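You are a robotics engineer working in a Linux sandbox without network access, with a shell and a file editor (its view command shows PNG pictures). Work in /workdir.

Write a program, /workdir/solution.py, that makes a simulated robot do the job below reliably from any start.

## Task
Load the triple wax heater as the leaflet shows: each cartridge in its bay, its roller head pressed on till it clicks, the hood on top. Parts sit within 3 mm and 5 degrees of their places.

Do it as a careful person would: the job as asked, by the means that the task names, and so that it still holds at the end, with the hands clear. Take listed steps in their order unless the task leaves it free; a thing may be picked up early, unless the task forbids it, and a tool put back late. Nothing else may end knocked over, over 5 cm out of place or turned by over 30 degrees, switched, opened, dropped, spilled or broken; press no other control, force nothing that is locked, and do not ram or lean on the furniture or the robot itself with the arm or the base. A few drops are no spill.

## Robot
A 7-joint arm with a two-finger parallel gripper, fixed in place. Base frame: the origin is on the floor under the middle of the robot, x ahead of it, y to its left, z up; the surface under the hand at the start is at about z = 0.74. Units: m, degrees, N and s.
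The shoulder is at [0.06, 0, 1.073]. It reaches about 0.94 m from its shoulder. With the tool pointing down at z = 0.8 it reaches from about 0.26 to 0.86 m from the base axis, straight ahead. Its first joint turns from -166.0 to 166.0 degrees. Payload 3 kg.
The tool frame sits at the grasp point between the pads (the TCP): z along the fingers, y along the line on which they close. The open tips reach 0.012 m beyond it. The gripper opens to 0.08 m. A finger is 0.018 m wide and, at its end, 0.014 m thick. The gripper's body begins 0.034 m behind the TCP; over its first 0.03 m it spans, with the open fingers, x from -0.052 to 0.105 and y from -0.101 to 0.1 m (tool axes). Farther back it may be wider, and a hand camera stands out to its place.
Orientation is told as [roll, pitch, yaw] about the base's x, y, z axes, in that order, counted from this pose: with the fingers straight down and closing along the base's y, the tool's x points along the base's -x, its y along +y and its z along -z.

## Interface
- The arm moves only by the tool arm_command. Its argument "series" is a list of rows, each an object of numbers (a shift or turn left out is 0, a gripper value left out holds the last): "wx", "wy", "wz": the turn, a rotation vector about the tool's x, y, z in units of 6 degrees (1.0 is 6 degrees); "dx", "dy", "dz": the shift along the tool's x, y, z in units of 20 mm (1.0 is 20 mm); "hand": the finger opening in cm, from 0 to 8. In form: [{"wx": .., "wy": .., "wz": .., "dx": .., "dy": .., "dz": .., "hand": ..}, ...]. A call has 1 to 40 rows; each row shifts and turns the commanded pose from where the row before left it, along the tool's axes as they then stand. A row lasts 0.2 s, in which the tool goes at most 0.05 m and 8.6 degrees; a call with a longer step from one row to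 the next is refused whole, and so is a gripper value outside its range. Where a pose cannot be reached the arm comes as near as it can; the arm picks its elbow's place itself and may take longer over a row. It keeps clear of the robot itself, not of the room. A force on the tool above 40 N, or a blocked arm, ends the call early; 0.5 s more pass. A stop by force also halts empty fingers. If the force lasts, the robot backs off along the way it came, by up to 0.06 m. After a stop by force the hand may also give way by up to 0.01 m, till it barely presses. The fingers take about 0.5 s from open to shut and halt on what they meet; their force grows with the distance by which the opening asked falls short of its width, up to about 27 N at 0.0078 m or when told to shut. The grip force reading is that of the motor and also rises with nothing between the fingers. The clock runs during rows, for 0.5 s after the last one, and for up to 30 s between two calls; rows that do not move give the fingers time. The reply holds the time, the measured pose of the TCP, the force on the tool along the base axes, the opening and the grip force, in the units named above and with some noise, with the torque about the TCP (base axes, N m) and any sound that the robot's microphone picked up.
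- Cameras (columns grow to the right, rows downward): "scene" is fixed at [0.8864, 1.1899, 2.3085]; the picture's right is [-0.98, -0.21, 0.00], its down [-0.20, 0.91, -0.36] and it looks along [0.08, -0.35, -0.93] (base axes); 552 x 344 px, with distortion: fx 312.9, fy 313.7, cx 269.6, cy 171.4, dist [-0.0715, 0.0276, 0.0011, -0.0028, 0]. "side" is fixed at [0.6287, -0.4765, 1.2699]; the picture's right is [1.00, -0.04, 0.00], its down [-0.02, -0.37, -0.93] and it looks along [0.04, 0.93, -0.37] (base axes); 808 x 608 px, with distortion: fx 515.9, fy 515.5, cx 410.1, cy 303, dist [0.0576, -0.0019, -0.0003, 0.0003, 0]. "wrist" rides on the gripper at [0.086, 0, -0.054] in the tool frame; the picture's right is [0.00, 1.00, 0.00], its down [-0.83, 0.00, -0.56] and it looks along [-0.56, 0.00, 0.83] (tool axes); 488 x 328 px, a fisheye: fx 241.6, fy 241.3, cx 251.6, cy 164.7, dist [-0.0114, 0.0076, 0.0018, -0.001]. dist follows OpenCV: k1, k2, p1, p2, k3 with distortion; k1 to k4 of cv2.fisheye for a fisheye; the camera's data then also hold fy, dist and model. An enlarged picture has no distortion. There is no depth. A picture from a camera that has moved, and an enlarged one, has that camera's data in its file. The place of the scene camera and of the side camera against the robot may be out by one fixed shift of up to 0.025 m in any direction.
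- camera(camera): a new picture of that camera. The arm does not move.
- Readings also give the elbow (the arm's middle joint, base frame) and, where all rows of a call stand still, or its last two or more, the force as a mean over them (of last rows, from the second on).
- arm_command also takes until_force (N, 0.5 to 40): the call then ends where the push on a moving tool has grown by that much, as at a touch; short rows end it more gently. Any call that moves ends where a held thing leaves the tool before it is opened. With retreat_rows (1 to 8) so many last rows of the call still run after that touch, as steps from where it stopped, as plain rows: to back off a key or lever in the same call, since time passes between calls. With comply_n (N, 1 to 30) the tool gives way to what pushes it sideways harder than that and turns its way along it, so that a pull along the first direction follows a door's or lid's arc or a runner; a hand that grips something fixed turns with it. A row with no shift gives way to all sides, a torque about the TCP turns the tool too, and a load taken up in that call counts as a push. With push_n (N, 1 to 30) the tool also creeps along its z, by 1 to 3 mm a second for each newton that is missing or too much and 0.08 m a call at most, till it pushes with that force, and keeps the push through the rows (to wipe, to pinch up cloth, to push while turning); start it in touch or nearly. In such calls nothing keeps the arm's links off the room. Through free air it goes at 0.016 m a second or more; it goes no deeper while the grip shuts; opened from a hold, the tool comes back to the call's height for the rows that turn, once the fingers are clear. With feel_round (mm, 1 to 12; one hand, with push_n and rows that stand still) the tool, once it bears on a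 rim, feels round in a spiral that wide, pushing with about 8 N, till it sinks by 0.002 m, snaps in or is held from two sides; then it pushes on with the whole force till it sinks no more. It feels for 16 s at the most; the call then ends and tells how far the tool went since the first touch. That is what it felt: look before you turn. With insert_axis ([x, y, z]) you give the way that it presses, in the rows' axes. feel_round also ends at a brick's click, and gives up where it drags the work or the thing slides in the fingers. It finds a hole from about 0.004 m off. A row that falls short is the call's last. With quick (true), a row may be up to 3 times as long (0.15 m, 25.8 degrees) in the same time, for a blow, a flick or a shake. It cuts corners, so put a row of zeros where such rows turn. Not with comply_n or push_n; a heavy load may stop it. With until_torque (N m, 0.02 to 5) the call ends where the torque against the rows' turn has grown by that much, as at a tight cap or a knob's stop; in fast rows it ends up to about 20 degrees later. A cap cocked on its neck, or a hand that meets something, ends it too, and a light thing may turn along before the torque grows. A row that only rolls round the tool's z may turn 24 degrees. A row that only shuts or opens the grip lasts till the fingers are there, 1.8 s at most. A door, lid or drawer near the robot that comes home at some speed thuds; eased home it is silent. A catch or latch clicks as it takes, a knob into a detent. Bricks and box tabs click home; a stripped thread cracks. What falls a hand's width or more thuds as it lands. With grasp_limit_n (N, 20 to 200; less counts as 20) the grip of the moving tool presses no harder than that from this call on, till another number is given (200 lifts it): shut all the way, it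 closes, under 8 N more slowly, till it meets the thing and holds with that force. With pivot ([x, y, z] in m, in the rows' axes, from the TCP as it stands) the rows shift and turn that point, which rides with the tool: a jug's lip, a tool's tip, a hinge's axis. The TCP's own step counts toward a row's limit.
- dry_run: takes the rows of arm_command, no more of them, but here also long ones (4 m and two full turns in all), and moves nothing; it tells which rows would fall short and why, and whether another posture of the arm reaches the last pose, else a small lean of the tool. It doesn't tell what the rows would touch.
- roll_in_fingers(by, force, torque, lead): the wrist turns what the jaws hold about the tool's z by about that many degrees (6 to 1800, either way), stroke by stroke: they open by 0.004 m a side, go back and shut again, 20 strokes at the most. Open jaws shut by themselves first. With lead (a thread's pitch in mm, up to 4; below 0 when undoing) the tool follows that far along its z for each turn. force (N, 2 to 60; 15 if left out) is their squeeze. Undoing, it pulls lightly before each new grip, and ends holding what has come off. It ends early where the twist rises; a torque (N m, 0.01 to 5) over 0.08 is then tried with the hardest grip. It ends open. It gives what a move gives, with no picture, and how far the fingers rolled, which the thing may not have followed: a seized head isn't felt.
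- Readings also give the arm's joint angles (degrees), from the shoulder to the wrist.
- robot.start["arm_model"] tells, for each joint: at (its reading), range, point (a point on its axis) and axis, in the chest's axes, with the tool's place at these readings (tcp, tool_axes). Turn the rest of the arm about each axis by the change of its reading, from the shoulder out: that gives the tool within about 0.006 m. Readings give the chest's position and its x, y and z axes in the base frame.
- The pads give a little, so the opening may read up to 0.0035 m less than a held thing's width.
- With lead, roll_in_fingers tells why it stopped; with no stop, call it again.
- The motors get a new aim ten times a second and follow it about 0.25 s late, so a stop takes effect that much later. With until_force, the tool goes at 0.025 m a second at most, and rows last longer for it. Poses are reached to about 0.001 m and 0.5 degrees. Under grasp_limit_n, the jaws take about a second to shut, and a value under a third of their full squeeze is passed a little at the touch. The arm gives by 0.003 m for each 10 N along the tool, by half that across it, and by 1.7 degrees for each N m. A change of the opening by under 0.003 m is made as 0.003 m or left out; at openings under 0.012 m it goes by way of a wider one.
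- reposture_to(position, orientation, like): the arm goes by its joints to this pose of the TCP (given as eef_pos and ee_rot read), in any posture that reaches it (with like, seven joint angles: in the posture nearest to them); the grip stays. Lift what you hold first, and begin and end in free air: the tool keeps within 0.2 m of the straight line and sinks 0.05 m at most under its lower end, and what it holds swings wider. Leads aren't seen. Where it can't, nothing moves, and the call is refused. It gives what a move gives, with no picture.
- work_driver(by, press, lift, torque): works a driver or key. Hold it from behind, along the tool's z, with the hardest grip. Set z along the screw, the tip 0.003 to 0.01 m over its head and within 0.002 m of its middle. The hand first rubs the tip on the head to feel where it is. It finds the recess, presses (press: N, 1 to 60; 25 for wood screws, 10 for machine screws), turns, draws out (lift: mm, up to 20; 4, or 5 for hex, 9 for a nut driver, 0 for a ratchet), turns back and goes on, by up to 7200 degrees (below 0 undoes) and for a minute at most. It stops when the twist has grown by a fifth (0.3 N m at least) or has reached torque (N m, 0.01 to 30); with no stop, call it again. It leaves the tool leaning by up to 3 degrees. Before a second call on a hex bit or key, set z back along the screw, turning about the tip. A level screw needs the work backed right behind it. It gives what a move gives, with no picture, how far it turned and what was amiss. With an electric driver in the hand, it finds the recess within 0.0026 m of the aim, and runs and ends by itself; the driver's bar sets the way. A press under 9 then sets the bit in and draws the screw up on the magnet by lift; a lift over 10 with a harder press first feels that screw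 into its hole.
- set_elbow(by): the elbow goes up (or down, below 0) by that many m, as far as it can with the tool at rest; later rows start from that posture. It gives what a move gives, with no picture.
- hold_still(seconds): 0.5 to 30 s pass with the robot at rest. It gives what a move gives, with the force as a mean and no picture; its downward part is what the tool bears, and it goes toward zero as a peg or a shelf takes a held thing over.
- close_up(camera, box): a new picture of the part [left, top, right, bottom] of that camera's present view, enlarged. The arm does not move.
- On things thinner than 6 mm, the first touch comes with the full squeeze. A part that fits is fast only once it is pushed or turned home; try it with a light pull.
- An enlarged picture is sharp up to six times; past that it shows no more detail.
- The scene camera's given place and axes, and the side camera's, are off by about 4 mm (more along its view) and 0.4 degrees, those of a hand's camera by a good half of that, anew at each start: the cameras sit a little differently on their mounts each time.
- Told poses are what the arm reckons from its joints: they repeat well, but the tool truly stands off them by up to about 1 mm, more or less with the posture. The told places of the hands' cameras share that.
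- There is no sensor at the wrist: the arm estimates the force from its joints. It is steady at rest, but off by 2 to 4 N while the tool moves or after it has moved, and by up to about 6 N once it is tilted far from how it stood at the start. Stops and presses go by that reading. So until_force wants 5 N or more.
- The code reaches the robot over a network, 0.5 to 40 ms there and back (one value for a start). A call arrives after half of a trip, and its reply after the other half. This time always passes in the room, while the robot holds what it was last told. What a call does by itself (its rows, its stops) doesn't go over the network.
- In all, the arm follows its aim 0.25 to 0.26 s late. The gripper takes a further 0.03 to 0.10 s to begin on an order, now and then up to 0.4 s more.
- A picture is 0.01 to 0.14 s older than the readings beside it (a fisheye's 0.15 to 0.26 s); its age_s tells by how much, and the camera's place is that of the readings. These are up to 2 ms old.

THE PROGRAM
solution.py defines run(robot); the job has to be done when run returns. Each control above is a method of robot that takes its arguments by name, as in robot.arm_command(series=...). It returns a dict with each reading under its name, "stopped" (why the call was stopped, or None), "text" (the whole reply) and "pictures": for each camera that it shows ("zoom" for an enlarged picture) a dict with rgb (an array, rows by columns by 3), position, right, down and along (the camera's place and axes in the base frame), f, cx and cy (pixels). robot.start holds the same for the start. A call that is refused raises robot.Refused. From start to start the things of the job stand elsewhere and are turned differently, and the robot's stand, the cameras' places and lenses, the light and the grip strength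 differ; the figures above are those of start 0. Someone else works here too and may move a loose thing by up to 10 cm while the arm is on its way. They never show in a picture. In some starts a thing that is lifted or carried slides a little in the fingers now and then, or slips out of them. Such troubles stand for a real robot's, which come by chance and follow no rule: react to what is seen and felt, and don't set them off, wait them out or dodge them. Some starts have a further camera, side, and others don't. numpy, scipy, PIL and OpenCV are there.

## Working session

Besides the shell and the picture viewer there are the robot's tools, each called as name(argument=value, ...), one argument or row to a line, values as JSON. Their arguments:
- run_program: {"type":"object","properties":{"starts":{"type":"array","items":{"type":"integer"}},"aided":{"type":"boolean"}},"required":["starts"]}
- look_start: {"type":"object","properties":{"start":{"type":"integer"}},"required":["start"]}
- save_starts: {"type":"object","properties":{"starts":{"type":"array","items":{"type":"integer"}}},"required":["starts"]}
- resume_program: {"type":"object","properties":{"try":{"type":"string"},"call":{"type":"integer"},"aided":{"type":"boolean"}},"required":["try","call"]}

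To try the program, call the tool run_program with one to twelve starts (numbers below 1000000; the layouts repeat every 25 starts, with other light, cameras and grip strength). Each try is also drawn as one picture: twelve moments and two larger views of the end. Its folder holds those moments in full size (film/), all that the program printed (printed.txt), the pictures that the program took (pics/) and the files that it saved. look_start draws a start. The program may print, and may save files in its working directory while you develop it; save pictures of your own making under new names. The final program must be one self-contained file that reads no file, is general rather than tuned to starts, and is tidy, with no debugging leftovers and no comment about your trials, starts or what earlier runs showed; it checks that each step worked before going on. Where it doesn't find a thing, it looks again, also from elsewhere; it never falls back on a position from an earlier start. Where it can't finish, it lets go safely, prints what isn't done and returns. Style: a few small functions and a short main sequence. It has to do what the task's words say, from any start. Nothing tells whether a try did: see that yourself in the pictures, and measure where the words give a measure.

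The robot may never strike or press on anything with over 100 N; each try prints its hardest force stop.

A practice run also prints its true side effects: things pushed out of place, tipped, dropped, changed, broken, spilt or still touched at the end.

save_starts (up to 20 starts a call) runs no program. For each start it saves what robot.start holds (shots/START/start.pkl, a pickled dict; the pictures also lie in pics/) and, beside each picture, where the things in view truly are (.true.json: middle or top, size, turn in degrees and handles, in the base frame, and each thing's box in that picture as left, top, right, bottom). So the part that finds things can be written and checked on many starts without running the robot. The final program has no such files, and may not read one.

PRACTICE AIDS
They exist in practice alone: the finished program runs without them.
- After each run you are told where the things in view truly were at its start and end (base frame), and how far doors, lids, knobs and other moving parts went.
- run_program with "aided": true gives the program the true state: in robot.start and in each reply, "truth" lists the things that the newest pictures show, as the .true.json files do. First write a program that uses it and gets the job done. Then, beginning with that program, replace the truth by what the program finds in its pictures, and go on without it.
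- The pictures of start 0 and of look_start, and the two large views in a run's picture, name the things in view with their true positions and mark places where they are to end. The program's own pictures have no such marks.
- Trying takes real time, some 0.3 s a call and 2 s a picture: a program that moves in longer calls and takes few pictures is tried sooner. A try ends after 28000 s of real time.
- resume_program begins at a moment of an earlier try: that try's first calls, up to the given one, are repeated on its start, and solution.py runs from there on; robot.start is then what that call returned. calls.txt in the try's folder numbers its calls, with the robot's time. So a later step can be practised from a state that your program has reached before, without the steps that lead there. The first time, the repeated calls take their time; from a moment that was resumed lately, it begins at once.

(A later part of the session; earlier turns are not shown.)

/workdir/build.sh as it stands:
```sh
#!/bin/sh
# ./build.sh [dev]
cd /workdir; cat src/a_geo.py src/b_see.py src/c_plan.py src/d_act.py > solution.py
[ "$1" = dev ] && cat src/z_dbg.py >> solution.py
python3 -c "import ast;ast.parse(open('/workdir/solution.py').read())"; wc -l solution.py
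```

```bash
cd /workdir && cat src/c_plan.py
```

```text
# ---------------------------------------------------------------- planning

HOVER = 0.075
POINT = Shape([block(2, 2, -1, 1, UNSEEN)])


class Kinematics:
    """The arm's model. Joint angles are in degrees, one posture to a row."""

    def __init__(self, start):
        model, chest = start["arm_model"], np.array(start["chest position"])
        self.zero, (self.low, self.high) = np.array(model["at"]), np.array(model["range"]).T
        self.axes, self.points = unit(np.array(model["axis"])), model["point"] + chest
        self.tool = frame(Rotation.from_matrix(np.transpose(model["tool_axes"])).as_matrix(), model["tcp"] + chest)

    def chain(self, joints):
        """The tool's pose, and a point on each joint's axis, and these axes."""
        link, points, axes = np.eye(4), [], []
        for axis, point, angle in zip(self.axes, self.points, np.radians(joints - self.zero).T):
            turned = rotation(angle[:, None] * axis)
            link = link @ frame(turned, point - turned @ point)
            points.append(link[:, :3, :3] @ point + link[:, :3, 3])
            axes.append(link[:, :3, :3] @ axis)
        return link @ self.tool, np.stack(points, 1), np.stack(axes, 1)

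    def solve(self, hands, seed=None):
        """Postures for hand poses, with the elbow on top or as in the seed, and the degrees they keep from any limit."""
        heading, yaw = azimuth(hands[:, :3, 3]), hands @ HAND_DOWN
        yaw = np.degrees(np.arctan2(yaw[:, 1, 0] - yaw[:, 0, 1], yaw[:, 0, 0] + yaw[:, 1, 1]))
        joints = np.outer(heading, [1, 0, 0, 0, 0, 0, 1]) - np.outer(yaw, [0, 0, 0, 0, 0, 0, 1]) + [0, 20, 0, 105, 0, 55, 0]
        joints = joints if seed is None else joints * 0 + seed
        for _ in range(14):
            tool, points, axes = self.chain(joints)
            miss, axes[:, 2] = difference(hands, tool), 0
            slopes = np.concatenate([np.cross(axes, tool[:, None, :3, 3] - points), axes], 2)
            step = np.linalg.solve(slopes @ slopes.swapaxes(1, 2) + 3e-4 * np.eye(7), slopes @ miss[..., None])[..., 0]
            joints = joints + np.degrees(step / np.maximum(abs(step).max(1, keepdims=True) / 0.5, 1))
        if seed is None:
            joints[:, 6] = (joints[:, 6] - self.low[6] + 16) % 360 + self.low[6] - 16
        return joints, np.minimum(joints - self.low, self.high - joints).min(1) * (norm(miss) < 5e-4)


def gaps(poses, shape, things, far=0.05):
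    """How far a shape stays from the things at each of its poses, up to far; by separating axes between their boxes."""
    result = np.full(len(poses), far)
    own, own_halves = poses[:, None] @ shape.boxes[0], shape.boxes[1]
    for thing in things:
        for box, halves in zip(inverse(thing.pose @ thing.shape.boxes[0]), thing.shape.boxes[1]):
            centres = own[..., :3, 3] @ box[:3, :3].T + box[:3, 3]
            pose, piece = np.nonzero(norm((abs(centres) - halves).clip(0)) - norm(own_halves) < result[:, None])
            sides = (box[:3, :3] @ own[pose, piece, :3, :3]).swapaxes(1, 2)
            crossed = np.cross(sides[:, :, None], np.eye(3)).reshape(-1, 9, 3)
            axes = np.concatenate([sides, sides * 0 + np.eye(3), unit(crossed)], 1)
            apart = (abs(axes @ centres[pose, piece, :, None])[..., 0] - abs(axes) @ halves
                     - (abs(axes @ sides.swapaxes(1, 2)) * own_halves[piece, None]).sum(2))
            np.minimum.at(result, pose, apart.max(1))
    return result


def arm_gaps(kinematics, joints, things):
    """How far the wrist and the forearm stay from the things and the table, up to 5 cm."""
    points = kinematics.chain(joints)[1]
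    balls = (points[:, 6], 0.06), (points[:, 5], 0.075), (0.65 * points[:, 5] + 0.35 * points[:, 3], 0.09)
    return np.min([np.minimum(gaps(frame(position=centre), POINT, things, radius + 0.05), centre[:, 2] - TABLE_Z) - radius
                   for centre, radius in balls], 0)


def crowding(gap, least, tight):
    """A cost that is 1 at a tight gap and endless below the least one."""
    return np.where(gap < least, np.inf, (tight / np.maximum(gap, 1e-4)) ** 2)


def lean_costs(hands, limit=72):
    lean = tilt(hands @ HAND_DOWN)
    return np.where(lean < limit, (lean / 60) ** 2, np.inf)


def stance_costs(kinematics, hands, opening, things, costs, strictness=1.0):
    """The costs, plus what speaks against bringing the hand straight down to each pose."""
    shape = hand_shape(opening)
    costs = costs + crowding(shape.lowest(hands) - TABLE_Z, 0.002 * (4 * strictness - 3), 0.002) + lean_costs(hands, 80 - 8 * strictness)
    for height, least in ((0, 0.0015), (0.02, 0.0015), (0.045, 0.0015), (HOVER, 0.004)):
        live = np.flatnonzero(np.isfinite(costs))
        costs[live] += crowding(gaps(shift(z=height) @ hands[live], shape, things), least * strictness, 0.003)
    for height in (0, HOVER):
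        live = np.flatnonzero(np.isfinite(costs))
        if len(live):
            joints, room = kinematics.solve(shift(z=height) @ hands[live])
            from_straight = np.minimum(joints[:, 3] - 30, joints[:, 5])
            costs[live] += crowding(np.minimum(room, from_straight), 10 * strictness, 12)
            costs[live] += crowding(arm_gaps(kinematics, joints, things), 0.005 * strictness, 0.01)
    return costs


def free_spots(scene, part, count=6):
    """Roomy places near a part, well inside the table and within easy reach, each with its cost."""
    points = np.stack(np.meshgrid(np.arange(-0.6, 0.8, 0.04), np.arange(-0.7, 0.7, 0.04), [TABLE_Z]), -1).reshape(-1, 3)
    reach = norm((points - SHOULDER)[:, :2])
    points = points[(scene.inset(points) > 0.1) & (reach > 0.38) & (reach < 0.68)]
    room = gaps(frame(position=points), POINT, scene.known(part), 0.2)
    costs = crowding(room, 0.04, 0.09) + 2 * norm(points - part.centre) + crowding(scene.inset(points), 0, 0.13)
    best = np.argsort(costs)[:count]
    return points[best], costs[best]


@dataclass(eq=False)
class Move:
    """How a part is to be held (the hand's pose in its frame, width and opening in mm), and where it is to go."""
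    part: Part
    grasp: np.ndarray = None
    width: float = 0.0
    opening: int = 0
    goal: np.ndarray = None
    seats: bool = False
    cost: float = np.inf

    def grip(self):
        return Grip(self.width, self.grasp[None], np.zeros(1))


def cheapest(moves):
    return min(moves, key=lambda move: move.cost)


def best_goal(kinematics, scene, part, held, opening, goals, seats=False):
    """The cheapest move that brings a part, held by one of the grasps, to the goal that goes with that grasp."""
    costs = stance_costs(kinematics, goals @ held.grasps, opening, scene.known(part), held.costs)
    if not np.isfinite(costs).any():
        return Move(part)
    best = costs.argmin()
    return Move(part, held.grasps[best], held.width, opening, goals[best], seats, costs[best])


def seating(kinematics, scene, part, held, opening):
    """The best move into a part's seat; a hard push wants a nearly upright hand."""
    lean = tilt(held.grasps @ HAND_DOWN)
    chosen = np.flatnonzero(lean < (19 if part.force > 10 else 40)).repeat(2)
    goals, grasps = scene.heater.pose @ part.seat @ ACROSS[np.arange(len(chosen)) % 2], held.grasps[chosen]
    costs = (held.costs + (lean / 20) ** 2)[chosen]
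    costs += crowding(gaps(goals @ grasps, hand_shape(held.width), scene.known(part)), 0.0003, 0.0003)
    return best_goal(kinematics, scene, part, Grip(held.width, grasps, costs), opening, goals, True)


def setting_down(kinematics, scene, part, held, opening):
    """The best move onto a free spot of the table. A part that is left lying must be easy to stand up from there."""
    stands, costs = (np.array(column) for column in zip(*part.stands))
    stands = shift(z=-part.shape.lowest(stands)) @ stands
    hands = stands[:, None] @ held.grasps
    costs = costs[:, None] + held.costs + 9 * abs(hands[..., 2, 1]) + crowding(hand_shape(opening).lowest(hands), 0.0022, 0.002)
    spots, spot_costs = free_spots(scene, part)
    best = np.argsort((costs + lean_costs(hands)).ravel())[:5]
    best, spot, yaw = (index.ravel() for index in np.meshgrid(best, range(len(spots)), np.arange(0, 360, 20)))
    stand, grasp = np.unravel_index(best, costs.shape)
    goals, things = frame(position=spots[spot]) @ turn("z", yaw) @ stands[stand], scene.known(part)
    costs = costs[stand, grasp] + spot_costs[spot] + 0.1 * norm(difference(goals, part.pose)[:, 3:])
    costs += crowding(gaps(goals, part.shape, things), 0.015, 0.02)
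    lying = tilt(goals) > 45
    toward_top = turn("z", np.degrees(np.arctan2(goals[lying, 1, 2], goals[lying, 0, 2])) + 180) @ turn("y", -33)
    raising = frame(position=part.shape.centre(goals[lying]) + 0.02 * UP) @ toward_top @ HAND_DOWN
    costs[lying] = stance_costs(kinematics, raising, 80, things, costs[lying])
    return best_goal(kinematics, scene, part, Grip(held.width, held.grasps[grasp], costs), opening, goals)


def placing(kinematics, scene, part, held, opening, due):
    """The best move for a part that is held by one of the grasps: into its seat if it is due, or else onto the table."""
    move = seating(kinematics, scene, part, held, opening) if due and held.width == part.grips[0].width else Move(part)
    if move.cost > held.costs.min() + UPRIGHT:
        move = cheapest([move, setting_down(kinematics, scene, part, held, opening)])
    return move


def reach_costs(kinematics, scene, part, hands, opening, costs, hand):
    """The costs, plus what speaks against reaching for a part in these ways: travel, crowding and earlier mishaps."""
    away = difference(shift(z=HOVER) @ hands, hand)
    costs = costs + 0.1 * norm(away[:, 3:]) + 0.7 * ~is_near(away)
    costs += sum(5 * is_near(difference(hands, mishap) / 2) for mishap in part.mishaps)
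    return stance_costs(kinematics, hands, opening, scene.known(part), costs)


def best_pick(kinematics, scene, part, hand, due):
    """The best way to pick a part up and to bring it nearer to its seat."""
    moves = [Move(part)]
    for option, slack in ((option, slack) for option in part.grips for slack in (20, 9)):
        hands, opening = part.pose @ option.grasps, round(option.width + slack)
        live = np.flatnonzero(np.isfinite(lean_costs(hands)) & (abs(hands[:, 2, 1]) < 0.6))
        costs = option.costs[live] + crowding(gaps(hands[live], hand_shape(opening), [part]), 0.002, 0.003)
        costs = reach_costs(kinematics, scene, part, hands[live], opening, costs, hand)
        if costs.min(initial=np.inf) < cheapest(moves).cost:
            held = Grip(option.width, option.grasps[live[np.isfinite(costs)]], costs[np.isfinite(costs)])
            moves.append(placing(kinematics, scene, part, held, opening, due))
    return cheapest(moves)


def free_share(part, poses, things):
    """For each of its poses, the share of a part's upright grasps that are clear of the things."""
    clear = []
    for option in part.grips[:2]:
        shape, hands = hand_shape(option.width + 14), part.pose @ option.grasps
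        for grasp in option.grasps[(tilt(hands @ HAND_DOWN) < 25) & (shape.lowest(hands) > TABLE_Z + 0.002)][::13]:
            clear.append(gaps(poses @ grasp, shape, things, 0.005) > 0.004)
    return np.sum(clear, 0) / max(len(clear), 1)


def best_nudge(kinematics, scene, part, hand):
    """The best way to slide a part into the open with shut fingers."""
    pushes = np.vstack([turn("z", np.arange(0, 360, 15))[:, :3, 0] * length for length in (0.04, 0.07, 0.1)])
    goals, things = frame(position=pushes) @ part.pose, scene.known(part)
    askew = 1 - abs(unit(pushes) @ part.pose[:3, :3]).max(1)
    costs = 10 * askew + 20 * norm(pushes) - 8 * np.sqrt(free_share(part, goals, things))
    costs[scene.inset(part.shape.centre(goals)) < 0.07] = np.inf
    for share in (0.25, 0.5, 0.75, 1):
        raised = frame(position=share * pushes + 0.003 * UP) @ part.pose
        costs += 3 * (gaps(raised, part.shape, things) <= 0)
    push, yaw, behind, height = (index.ravel() for index in np.meshgrid(
        np.argsort(costs)[:20], np.arange(0, 360, 20), np.arange(0.022, 0.085, 0.004), (0.004, 0.013)))
    spots = part.centre * [1, 1, 0] - behind[:, None] * unit(pushes[push]) + np.outer(TABLE_Z + 0.0122 + height, UP)
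    hands = frame(position=spots) @ turn("z", yaw) @ HAND_DOWN
    live = abs(gaps(hands, hand_shape(0), [part]) - 0.005) < 0.002
    hands, push, costs = hands[live], push[live], (costs[push] + 50 * height)[live]
    for share in (0.25, 0.5, 0.75):
        costs += crowding(gaps(frame(position=share * pushes[push]) @ hands, hand_shape(0), things), 0.0015, 0.002)
    costs = reach_costs(kinematics, scene, part, hands, 0, costs, hand)
    return best_goal(kinematics, scene, part, Grip(0, inverse(part.pose) @ hands, costs), 0, goals[push])


def next_move(kinematics, scene, due, hand):
    """A move for the first due part that can be taken; else one that makes room, by moving a neighbour or by a nudge."""
    near = [other for other in scene.known() if isinstance(other, Part) and other not in due and not other.moved
            and gaps(other.pose[None], other.shape, due, 0.1)[0] < 0.08]
    for part in due + sorted(near, key=lambda other: other is not scene.hood):
        move = best_pick(kinematics, scene, part, hand, part in due)
        if np.isfinite(move.cost):
            return move
    return cheapest(best_nudge(kinematics, scene, part, hand) for part in due)


def is_near(steps):
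    return (norm(steps[..., :3]) < 0.02) & (norm(steps[..., 3:]) < 0.2)


def path_through(kinematics, postures):
    """Postures along straight lines in joint space that ease out and in, spaced so that each step fits in a row."""
    path = [postures[:1]]
    for start, end in zip(postures, postures[1:]):
        hands = kinematics.chain(np.linspace(start, end, 9))[0]
        steps = difference(hands[1:], hands[:-1])
        count = int(8 * max(norm(steps[:, :3]).max() / 0.028, norm(steps[:, 3:]).max() / 0.09)) + 1
        path.append(start + np.outer((1 - np.cos(np.arange(1, count + 1) * np.pi / count)) / 2, end - start))
    return np.vstack(path)


def routes(kinematics, joints, ends, loads, things):
    """Hand paths between two poses that are clear of the things, best first. Loads are shapes with their place in the hand."""
    start, goal = kinematics.solve(ends[:1], joints)[0][0], kinematics.solve(ends[1:])[0][0]
    outward = (ends[:, :3, 3] - SHOULDER) * [1, 1, 0]
    found = []
    for rise, reach in [(None, None)] + [(rise, reach) for rise in (0, 0.04, 0.09, 0.15, 0.24) for reach in (1, 0.55)]:
        postures = [start, goal]
        if rise is not None:
            vias = ends.copy()
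            vias[:, :3, 3] -= unit(outward) * (norm(outward) - reach).clip(0)[:, None]
            vias[:, 2, 3] = ends[:, 2, 3].max() + rise
            vias, room = kinematics.solve(vias, np.array(postures))
            if room.min() <= 0:
                continue
            postures[1:1] = vias
        path = path_through(kinematics, np.array(postures))
        hands = kinematics.chain(path)[0]
        gap = arm_gaps(kinematics, path, things)
        for shape, place in loads:
            gap = np.min([gap, gaps(hands @ place, shape, things), shape.lowest(hands @ place) - TABLE_Z], 0)
        if gap.min() > min(0.012, 0.7 * gap[0], 0.7 * gap[-1]) or gap.min() == gap[0]:
            found.append((len(path) / 30 + 3 * (rise or 0) + crowding(gap.clip(0.003), 0, 0.012).sum() / 3, hands))
    return [hands for _, hands in sorted(found, key=lambda route: route[0])]
```

```bash
cd /workdir && cat src/d_act.py
```

```text
# ---------------------------------------------------------------- the arm


class Surprise(Exception):
    """Something is not as planned; the things named have to be found anew."""

    def __init__(self, what, *lost):
        super().__init__(what)
        self.lost = lost


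def station(heading, reach, height, spin):
    """A pose of the hand, pointing down, by its place round the shoulder."""
    return shift(*SHOULDER) @ turn("z", heading) @ shift(reach, 0, height) @ turn("z", spin) @ HAND_DOWN


class Arm:
    """Moves the robot, and keeps its last reading and the move for which it holds a part."""

    def __init__(self, robot):
        self.robot, self.reading, self.kinematics, self.held = robot, robot.start, Kinematics(robot.start), None
        self.lens, self.heard_click = robot.start["pictures"]["wrist"], False
        self.camera_place = inverse(self.pose) @ camera_pose(self.lens)

    @property
    def pose(self):
        turned = Rotation.from_euler("xyz", self.reading["ee_rot"], degrees=True).as_matrix()
        return frame(turned, self.reading["eef_pos"]) @ HAND_DOWN

    @property
    def opening(self):
        return round(1000 * self.reading["grip_width"])

    def rows(self, hands):
        steps = inverse(np.concatenate([self.pose[None], hands[:-1]])) @ hands
        values = np.c_[steps[:, :3, 3] / 0.02, np.degrees(rotation_vector(steps[:, :3, :3])) / 6]
        return [dict(zip(("dx", "dy", "dz", "wx", "wy", "wz"), map(float, row))) for row in values]

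    def command(self, rows, **options):
        """Run rows; true if they were stopped early."""
        for first in range(0, len(rows), 40):
            self.reading = self.robot.arm_command(series=rows[first:first + 40], **options)
            self.heard_click |= "snap" in self.reading["text"]
            if self.held and ("left the tool" in str(self.reading["stopped"]) or self.opening < self.held.width / 2):
                part, self.held = self.held.part, None
                raise Surprise(f"the {part.name} slipped out of the fingers", part)
            if self.reading["stopped"]:
                return True
        return False

    def grip(self, opening):
        self.command([{"hand": min(opening, 80) / 10}])

    def line(self, goal, until_force=9):
        """Go straight to a pose, slowly and only until a touch if a force is given; returns how far it stays short."""
        step = difference(goal, self.pose)
        count = int(max(norm(step[:3]) / 0.015, norm(step[3:]) / 0.07)) + 1
        hands = nudged(self.pose, np.outer(np.r_[np.linspace(0, 1, count + 1)[1:], 1], step))
        self.command(self.rows(hands), **({"until_force": until_force} if until_force else {}))
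        return norm(difference(goal, self.pose)[:3])

    def rise(self, height=HOVER):
        self.line(shift(z=height) @ self.pose, None)

    def can_follow(self, hands):
        sparse = hands[::-max(2, len(hands) // 30 + 1)][::-1]
        try:
            return "every row is in reach" in self.robot.dry_run(series=self.rows(sparse))["text"]
        except self.robot.Refused:
            return False

    def route(self, scene, goal):
        """Poses that lead to a goal through free air, or None."""
        loads, part = [(hand_shape(self.opening), np.eye(4))], self.held and self.held.part
        if part:
            loads.append((part.shape, inverse(self.held.grasp)))
        found = routes(self.kinematics, self.reading["joint angles"], np.array([self.pose, goal]), loads, scene.known(part))
        return next((hands for hands in found if self.can_follow(hands[1:])), None)

    def unwind(self):
        """Rise high above the table and take up an easy posture."""
        self.rise(max(1.1 - self.pose[2, 3], 0))
        heading = float(azimuth(self.pose[:3, 3]))
        hand = station(heading, 0.45, 1.15, 0)
        if self.pose[2, 3] > 1.03:
            with suppress(self.robot.Refused):
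                self.reading = self.robot.reposture_to(position=hand[:3, 3].tolist(), orientation=[0, 0, heading],
                                                       like=self.kinematics.solve(hand[None])[0][0].tolist())

    def travel(self, scene, goal):
        if abs(self.reading["joint angles"][2]) > 35 and self.reading["joint angles"][1] > 10:
            self.reading = self.robot.set_elbow(by=0.3)
        hands = self.route(scene, goal)
        if hands is None:
            self.unwind()
            hands = self.route(scene, goal)
        if hands is None:
            raise Surprise("the arm has no clear way")
        if self.command(self.rows(hands[[*range(1, len(hands)), -1]])) or not is_near(difference(goal, self.pose)):
            raise Surprise("the arm was held up on its way")

    def view(self, scene, thing=None):
        """A picture of the wrist camera; enlarged round a thing if one is given, or None if that is out of sight."""
        if thing is None:
            reply = self.robot.camera(camera="wrist")
        else:
            box = self.box_round(thing, self.pose)
            if box is None:
                return None
            reply = self.robot.close_up(camera="wrist", box=box)
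        picture = next(iter(reply["pictures"].values()))
        if scene.balance is None:
            scene.set_balance(picture["rgb"])
        return View(picture, Thing("hand", hand_shape(self.opening), self.pose), scene)

    def box_round(self, thing, hand):
        local = apply(inverse(hand @ self.camera_place), thing.centre[None])[0]
        angle, (height, width) = np.arctan2(norm(local[:2]), local[2]), self.lens["rgb"].shape[:2]
        pixel = [self.lens["cx"], self.lens["cy"]] + self.lens["f"] * angle * unit(local[:2])
        if angle > 0.91 or not 15 < pixel[1] < height - 50 or norm(local) > 0.75:
            return None
        half = np.clip(self.lens["f"] * (thing.shape.radius + 0.025) / norm(local), 30, 160)
        return [int(edge) for edge in np.r_[pixel - half, pixel + half].clip(0, [width, height] * 2)]


# ---------------------------------------------------------------- looking

STATIONS = ((46, 0.68, 1.12, -90), (24, 0.5, 1.15, 0), (-18, 0.5, 1.15, 0), (-38, 0.66, 1.12, 90))
OTHER_STATIONS = ((36, 0.6, 1.18, -70), (10, 0.58, 1.2, 0), (-6, 0.42, 1.12, 0), (-30, 0.58, 1.18, 70))


def table_heading(picture):
    """The azimuth of the table's middle, from a picture of the scene camera."""
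    v, u = np.mgrid[:picture["rgb"].shape[0], :picture["rgb"].shape[1]]
    camera = camera_pose(picture)
    rays = np.dstack([u - picture["cx"], v - picture["cy"], u * 0 + picture["f"]]) @ camera[:3, :3].T
    points = camera[:3, 3] + rays * (TABLE_Z - camera[2, 3]) / rays[..., 2:]
    patches, _ = ndimage.label(table_pixels(picture["rgb"]) & (norm(points[..., :2]) < 1.2))
    return azimuth(points[patches == np.bincount(patches.ravel())[1:].argmax() + 1].mean(0))


def find_roughly(scene, views):
    """Find all things in whole pictures, beginning where they were last seen. Returns those that are newly found."""
    for thing in scene.known():
        pose, quality = fitted(thing, thing.pose, views)
        thing.pose = pose if sum(quality) > 0.8 * sum(thing.quality) else None
    lost = [thing for thing in scene.things if thing.pose is None]
    for thing in lost:
        pose, thing.quality = find(thing, views, likely_spots(thing, views), 3, 4 * thing.shape.flat)
        thing.pose, thing.views = pose if sum(thing.quality) > 0.5 else None, views
        if thing is scene.heater and thing.pose is not None and not scene.calibrated:
            calibrate(scene, [thing])
    return [thing for thing in lost if thing.pose is not None and thing not in scene.fixtures]


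def find_closely(scene, things, wide_views):
    """Settle the poses of things by their close-ups, and the first time the camera's place as well."""
    for thing in things:
        spot = apply(thing.pose, probes(thing.shape, thing.shape.colours[0])[0]).mean(0)
        known = fitted(thing, thing.pose, thing.views)
        fits = [known] if sum(known[1]) > 1.6 else [known, find(thing, thing.views, [spot], 8, 8)]
        thing.pose, quality = max(fits, key=lambda fit: sum(fit[1]))
        if sum(quality) < 0.8:
            thing.pose = None
        elif thing is scene.heater:
            thing.pose = thing.pose @ turn("z", 180 * (label_side(thing) < 0))
            thing.views = thing.views + wide_views
    if not scene.calibrated and scene.heater.pose is not None:
        calibrate(scene, [thing for thing in things if thing.pose is not None], wide_views)
        scene.calibrated = True
    for thing in scene.known():
        if thing in scene.fixtures:
            thing.pose = refine(thing, thing.pose, wide_views, (12, 8, 6, 4, 3))
        thing.quality = match(thing, thing.pose, wide_views)


def survey(arm, scene, stations):
    """Look the table over from above: whole pictures on the way out, close-ups of what was missing on the way back."""
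    heading = table_heading(arm.robot.start["pictures"]["scene"])
    hands = [station(heading + side, *place) @ turn("y", 3.5) for side, *place in stations]
    hands = hands[::1 if azimuth(arm.pose[:3, 3]) > heading else -1]
    views = []
    arm.grip(80)
    for hand in hands:
        arm.travel(scene, hand)
        views.append(arm.view(scene))
    if scene.outline is None:
        scene.map_table(views)
    found = find_roughly(scene, views)
    for thing in found:
        thing.views = []
    for hand in hands[::-1]:
        in_sight = [thing for thing in found if arm.box_round(thing, hand)]
        if in_sight:
            arm.travel(scene, hand)
        for thing in in_sight:
            thing.views += filter(None, [arm.view(scene, thing)])
    find_closely(scene, [thing for thing in found if thing.views], views)
    scene.in_doubt = False


def look(arm, scene, part):
    """A whole picture and a close-up of a part, after making sure that nothing round about has gone."""
    views = list(filter(None, [arm.view(scene), arm.view(scene, part)]))
    near = [thing for thing in scene.known(part) if norm(thing.centre - arm.pose[:3, 3]) < 0.45]
    gone = [thing for thing in near if match(thing, thing.pose, views[:1])[0] < -0.2]
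    if gone:
        raise Surprise(f"the {gone[0].name} has moved", *gone)
    return views


def is_fair(fit):
    """Whether close views do show a thing where it was fitted."""
    return sum(fit[1]) > 1.05 and fit[1][1] > 0.6


def accept(thing, fit):
    if not is_fair(fit):
        raise Surprise(f"the {thing.name} is not as expected", thing)
    thing.pose = fit[0]


def look_at_loose(arm, scene, part):
    """Measure a loose part. One view tells its distance poorly, so it is held to the table or a board if it fits there."""
    views = look(arm, scene, part)
    free = improved(part, part.pose, views, 8)
    on_board = part.shape.lowest(part.pose) + part.shape.lowest(free[0]) > 2 * TABLE_Z + BOARD
    pose = levelled(part.pose) if tilt(part.pose) < 12 else free[0]
    pose = shift(z=TABLE_Z + BOARD * on_board - part.shape.lowest(pose)) @ pose
    resting = improved(part, pose, views, 16, tether(pose, frame(position=part.shape.centre(pose)), RESTING))
    accept(part, resting if merit(resting) > merit(free) - 0.06 else free)


def look_at_held(arm, scene, move):
    """Measure how the held part sits in the fingers, and the heater if it is to go there."""
    part, hand = move.part, arm.pose
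    part.pose = hand @ inverse(move.grasp)
    views = look(arm, scene, part)
    accept(part, improved(part, part.pose, views, 25, tether(part.pose, hand, IN_FINGERS)))
    move.grasp = inverse(part.pose) @ hand
    if move.seats:
        accept(scene.heater, improved(scene.heater, scene.heater.pose, views, 3))
        move.goal = seat_near(scene, part)


def seat_near(scene, part):
    """The part's seat, facing the way that the part does."""
    return max(scene.heater.pose @ part.seat @ ACROSS, key=lambda seat: seat[:3, 0] @ part.pose[:3, 0])


# ---------------------------------------------------------------- handling


def approach(arm, scene, due):
    """Bring the hand over the part that is to move next; returns the move once a look from there bears it out."""
    seen = None
    for _ in range(6):
        move = next_move(arm.kinematics, scene, due, arm.pose)
        if move.goal is None:
            raise Surprise(f"there is no way to take the {move.part.name}", move.part)
        hand = move.part.pose @ move.grasp
        if abs(arm.opening - move.opening) > 2:
            arm.grip(move.opening)
        if move.part is seen and is_near(difference(shift(z=HOVER) @ hand, arm.pose)):
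            arm.line(shift(z=0.05) @ hand, None)
            return move
        move.part.mishaps.append(hand)
        arm.travel(scene, shift(z=HOVER) @ hand)
        move.part.mishaps.pop()
        look_at_loose(arm, scene, move.part)
        seen = move.part
    raise Surprise(f"no grasp of the {seen.name} holds up to a look", seen)


def take(arm, move):
    """Lower the hand round the part, shut it, and lift the part; or slide the part, if the move is a nudge."""
    part, hand = move.part, move.part.pose @ move.grasp
    part.mishaps.append(hand)
    if arm.line(hand) > 0.004:
        raise Surprise(f"the hand met something on its way down to the {part.name}", part)
    part.moved = True
    if move.width == 0:
        arm.line(move.goal @ move.grasp, 12)
        arm.line(nudged(arm.pose, 0.005 * unit(difference(hand, arm.pose) * [1, 1, 0, 0, 0, 0])))
        raise Surprise(f"the {part.name} has been slid aside", part)
    arm.grip(0)
    if not -5 < arm.opening - move.width < 3 or arm.line(shift(z=0.02) @ hand, 7) > 0.005:
        arm.line(hand)
        arm.grip(move.opening)
        raise Surprise(f"the {part.name} does not come up as planned", part)
    part.mishaps.pop()
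    arm.held = move
    arm.rise(HOVER - 0.02)


def carry(arm, scene, due):
    """Bring the held part over its goal, which is chosen anew if it no longer suits the way the part sits in the fingers."""
    for _ in range(4):
        move = arm.held
        above = shift(z=HOVER + move.part.depth * move.seats)
        arm.travel(scene, above @ move.goal @ move.grasp)
        look_at_held(arm, scene, move)
        held = move.grip()
        suits = np.isfinite(stance_costs(arm.kinematics, move.goal @ held.grasps, move.opening, scene.known(move.part), held.costs, 0.5))
        if suits[0] and is_near(difference(above @ move.goal @ move.grasp, arm.pose)):
            return move
        if not suits[0]:
            other = placing(arm.kinematics, scene, move.part, held, move.opening, move.part in due)
            arm.held = move if other.goal is None else other
    raise Surprise(f"there is no way to place the {move.part.name}")


def let_go(arm, move):
    """Take the load off the hand, open it and rise."""
    arm.held = None
    if arm.reading["force"][2] > 6:
        arm.rise((arm.reading["force"][2] - 3) / 2000)
    arm.grip(move.opening)
    arm.rise()


def set_down(arm, move):
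    arm.line(shift(z=0.03) @ move.goal @ move.grasp, None)
    arm.line(shift(z=-0.0005) @ move.goal @ move.grasp, 6)
    let_go(arm, move)
    move.part.pose = levelled(move.goal) if tilt(move.goal) < 45 else move.goal


def push_home(arm, scene, move):
    """Line the held part up just over its seat and push it in; after a miss, lift it and look again."""
    part, over = move.part, shift(z=move.part.depth + 0.007)
    for attempt in range(4):
        for _ in range(3):
            if arm.line(over @ move.goal @ move.grasp) > 0.012:
                raise Surprise(f"the {part.name} met something on its way down", scene.heater)
            look_at_held(arm, scene, move)
            if norm(difference(over @ move.goal, part.pose) * [1, 1, 0.3, 0.05, 0.05, 0.05]) < 0.002:
                break
        hand = move.goal @ shift(x=(0, 0, 0.0018, -0.0018)[attempt]) @ move.grasp
        arm.line(over @ hand)
        arm.line(shift(z=-0.002 - part.force / 1800) @ hand, part.force)
        proud = arm.pose[2, 3] - hand[2, 3]
        if proud < min(part.depth - 0.0025, 0.6 * part.depth + 0.02):
            let_go(arm, move)
            part.pose = shift(z=max(proud, 0)) @ move.goal
            return
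        arm.rise(0.01 + max(arm.reading["force"][2], 0) / 2000)
    raise Surprise(f"the {part.name} does not go into its seat")


def is_started(scene, part):
    """Whether a part has gone so far into its seat that it is to be pressed, and no longer pulled."""
    seat = seat_near(scene, part)
    off, size = difference(part.pose, seat), part.shape.radius
    return norm((part.centre - part.shape.centre(seat))[:2]) < 0.005 and norm(off[3:]) * size < 0.008 and off[2] < part.depth - 0.002


def press(arm, scene, part):
    """Press on a part's top with the fingertips; returns how far it then stands above its seat."""
    seat = seat_near(scene, part)
    top = seat @ shift(z=(part.shape.corners[:, 2] + part.shape.swell).max() + 0.0122) @ ACROSS @ HAND_DOWN
    hand = min(top, key=lambda hand: norm(difference(hand, arm.pose)[3:]))
    arm.grip(0)
    arm.travel(scene, shift(z=part.depth + 0.02) @ hand)
    arm.line(shift(z=-0.02) @ hand, 34)
    proud = arm.pose[2, 3] - hand[2, 3]
    arm.rise()
    return proud


def looks_home(arm, scene, part):
    """Whether the pictures show a part all the way down in its seat."""
    if not arm.box_round(part, arm.pose):
        return False
    views = look(arm, scene, part)
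    accept(scene.heater, improved(scene.heater, scene.heater.pose, views, 3))
    seat = seat_near(scene, part)
    fit = improved(part, seat, views, 8, tether(seat, seat, IN_SEAT))
    return is_fair(fit) and fit[0][2, 3] - seat[2, 3] < 0.0022


def settle(arm, scene, part):
    """Make sure that a part which has gone into its seat is home, a head with its click, by pressing it if need be."""
    home = looks_home(arm, scene, part) and (arm.heard_click or part not in scene.heads)
    home = home or part is not scene.hood and any(abs(press(arm, scene, part)) < 0.0025 for _ in range(2))
    if home:
        scene.mount_on_heater(part)
        arm.heard_click = False
    return home


def recover(arm, scene):
    """Get the hand free and empty: a held part is set down on a free spot, or else where it is."""
    move = arm.held
    with suppress(Surprise):
        arm.rise()
        if move:
            move.part.pose = arm.pose @ inverse(move.grasp)
            safe = setting_down(arm.kinematics, scene, move.part, move.grip(), move.opening)
            if safe.goal is not None:
                arm.travel(scene, shift(z=HOVER) @ safe.goal @ move.grasp)
    if arm.held:
        arm.held = None
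        arm.line(shift(z=TABLE_Z - 0.01 - move.part.shape.lowest(arm.pose @ inverse(move.grasp))) @ arm.pose, 6)
        let_go(arm, move)
    if move:
        move.part.pose = None


def advance(arm, scene, due):
    """One step toward getting the due parts into their seats."""
    if scene.in_doubt:
        survey(arm, scene, STATIONS)
    if any(thing.pose is None for thing in due + [scene.heater]):
        survey(arm, scene, OTHER_STATIONS)
    found = [part for part in due if part.pose is not None]
    if not found or scene.heater.pose is None:
        raise Surprise("not all that is needed is in sight")
    if any(is_started(scene, part) and settle(arm, scene, part) for part in found):
        return
    take(arm, approach(arm, scene, sorted(found, key=lambda part: not part.moved)))
    move = carry(arm, scene, found)
    if move.seats:
        push_home(arm, scene, move)
    else:
        set_down(arm, move)


def load_heater(arm, scene):
    """Work through the leaflet's steps; after a surprise, get free and look the table over again."""
    surprises = 0
    for _ in range(90):
        steps = [[part for part in parts if part in scene.things] for parts in (scene.cartridges, scene.heads, [scene.hood])]
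        if not any(steps) or surprises > 20:
            return
        try:
            advance(arm, scene, next(filter(None, steps)))
        except Surprise as surprise:
            print(f"Looking again: {surprise}.")
            recover(arm, scene)
            scene.in_doubt, surprises = True, surprises + 1
            for thing in surprise.lost:
                thing.pose = None


def run(robot):
    arm, scene = Arm(robot), Scene()
    load_heater(arm, scene)
    recover(arm, scene)
    left = [thing.name for thing in scene.things if isinstance(thing, Part)]
    print(f"Not installed: {', '.join(left)}." if left else "The heater is loaded.")
```

```bash
cd /workdir && cat src/z_dbg.py; nproc; free -g; df -h /workdir | tail -1
```

```text
# ---- development hooks (not part of the final program)
import pickle, time, traceback
LOG, _T0 = [], time.time()
_KEYS = {'roller': 'roller head board', 'cartridge': 'cartridge board', 'heater': 'triple'}
_TRUTH, _OUT, _print = {}, [], print
def print(*a, **k): _OUT.append(' '.join(map(str, a)))
def _note(*a): print('[%4.0f]' % _ARM[0].reading['clock'], *a, flush=True)
def _err(t):
    k = t.name.split()[0]; k = _KEYS.get(k, k)
    g = next((v for n, v in _TRUTH.items() if k in n), None)
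    if g is None or t.pose is None: return ''
    c = t.pose @ np.r_[0, 0, g['size'][2] / 2, 1]; yaw = np.degrees(np.arctan2(t.pose[1, 0], t.pose[0, 0]))
    return 'err(%.1f %.1f %.1f y%.1f t%.1f)' % (*(c[:3] - g['centre']) * 1e3, (yaw - g['yaw'] + 90) % 180 - 90, tilt(t.pose) - g['tilt'])
_ARM, _SC = [], []
class _Robot:
    def __init__(s, r): s.r, s.start, s.Refused, s.n = r, r.start, r.Refused, 0
    def __getattr__(s, name):
        def call(**kw):
            r = getattr(s.r, name)(**kw); s.n += 1
            for t in r.get('truth') or []: _TRUTH[t['name']] = t
            if r.get('pictures'):
                a, sc = _ARM[0], _SC[0]
                LOG.append(dict(pic=next(iter(r['pictures'].values())), r={k: v for k, v in a.reading.items() if k != 'pictures'}, truth=r.get('truth'), n=s.n,
                                poses={t.name: t.pose for t in sc.things}, mount=sc.mount, balance=sc.balance, held=a.held and (a.held.part.name, a.held.grasp), tag=name))
            heard = [l for l in r['text'].split('\n') if l.startswith('heard')]
            if name == 'dry_run':
                if 'every row is in reach' not in r['text']: _note('DRY', r['text'][:150].replace('\n', ' '))
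            elif name == 'reposture_to': _note('UNWIND', _ARM[0].reading['joint angles'], '->', r['joint angles'], r['stopped'])
            elif name == 'set_elbow': _note('elbow', _ARM[0].reading['joint angles'], '->', r['joint angles'], r['stopped'])
            elif heard or r.get('stopped'): _note('  #%d' % s.n, heard, str(r.get('stopped'))[:60], r.get('force'))
            return r
        return call
def _wrap(name, before=None, after=None):
    f = globals()[name]
    def g(*a, **k):
        if before: before(*a, **k)
        r = f(*a, **k)
        if after: after(r, *a, **k)
        return r
    globals()[name] = g
_Arm, _Scene = Arm, Scene
def Arm(robot): _ARM.append(_Arm(_Robot(robot))); return _ARM[0]
def Scene(): _SC.append(_Scene()); return _SC[0]
def _after_survey(r, arm, sc, st):
    _note('survey #%d' % arm.robot.n, 'mount', np.round(difference(sc.mount, np.eye(4)) * np.repeat([1e3, 57.3], 3), 1))
    for t in sc.things: print('        ', t.name, 'None' if t.pose is None else '%s t%.0f q%.2f %.2f %s' % (np.round(t.centre, 3), tilt(t.pose), *t.quality, _err(t)))
_wrap('survey', after=_after_survey)
def _acc(thing, fit):
    old = thing.pose; d = difference(fit[0], old); thing.pose = fit[0]; e = _err(thing); thing.pose = old
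    _note('   look L%d #%d %s q%.2f %.2f d%.1fmm %.1fdeg %s' % (len(LOG), _ARM[0].robot.n, thing.name, *fit[1], norm(thing.shape.centre(fit[0]) - thing.centre) * 1e3, norm(d[3:]) * 57.3, e))
_wrap('accept', before=_acc)
_improved, _LAST = improved, [None]
def improved(*a): _LAST[0] = _improved(*a); return _LAST[0]
def _home(r, arm, sc, p):
    if _LAST[0]: _note('   seat L%d %s %s q%.2f %.2f dz %.1f click %s' % (len(LOG), p.name, r, *_LAST[0][1], (_LAST[0][0][2, 3] - seat_near(sc, p)[2, 3]) * 1e3, arm.heard_click))
_wrap('looks_home', before=lambda *a: _LAST.__setitem__(0, None), after=_home)
def _mv(m): return '%s t%.0f c%.1f w%d/%d l%.0f>%.0f %s' % (m.part.name, tilt(m.part.pose), m.cost, m.width, m.opening, tilt(m.part.pose @ m.grasp @ HAND_DOWN), tilt(m.goal @ m.grasp @ HAND_DOWN), 'SEAT' if m.seats else 't%.0f %s' % (tilt(m.goal), np.round(m.goal[:2, 3], 2)))
_wrap('take', before=lambda arm, m: _note('TAKE #%d' % arm.robot.n, _mv(m), 'q', np.round(arm.reading['joint angles'])), after=lambda r, arm, m: _note('   holds', arm.opening, arm.reading['gripper_force']))
def _let(arm, m):
    goal = seat_near(_SC[0], m.part) if m.seats else m.goal
    d = difference(arm.pose @ inverse(m.grasp), goal); _note('   let go #%d' % arm.robot.n, 'off', np.round(d[:3] @ goal[:3, :3] * 1e3, 1), np.round(d[3:] @ goal[:3, :3] * 57.3, 1), arm.reading['force'])
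_wrap('let_go', before=_let)
_wrap('settle', after=lambda r, arm, sc, p: _note('SEATED' if r else 'NOT HOME', p.name))
_wrap('press', after=lambda r, arm, sc, p: _note('   PRESS -> %.1f' % (r * 1e3)))
_N = [0]
class _Enough(Exception): pass
def _cap(arm, sc):
    _N[0] += 1
    if _N[0] > MAX_SURPRISES or arm.reading['clock'] > 1600: raise _Enough
_wrap('recover', before=_cap)
MAX_SURPRISES = 9
_run = run
def run(robot):
    try: _run(robot)
    except _Enough: print('DEV CAP; left:', [t.name for t in _SC[0].things if isinstance(t, Part)])
    except Exception: traceback.print_exc(); print(traceback.format_exc())
    finally:
        for l in LOG: l['pic'] = dict(l['pic'], rgb=cv2.imencode('.png', l['pic']['rgb'])[1])
        pickle.dump(LOG, open('log.pkl', 'wb')); open('full.txt', 'w').write('\n'.join(_OUT))
        _print('\n'.join(l for l in _OUT if l.startswith(('Looking', 'The heater', 'Not inst', 'DEV'))), 'real %.0f cpu %.0f' % (time.time() - _T0, time.process_time()))
2
               total        used        free      shared  buff/cache   available
Mem:               3           0           3           0           0           3
Swap:              0           0           0
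/dev/vda        252G  3.6G   78G   5% /
```

```bash
cd /workdir && ./build.sh dev && rm -rf src_016 && cp -r src src_016
```

```text
1587 solution.py
```

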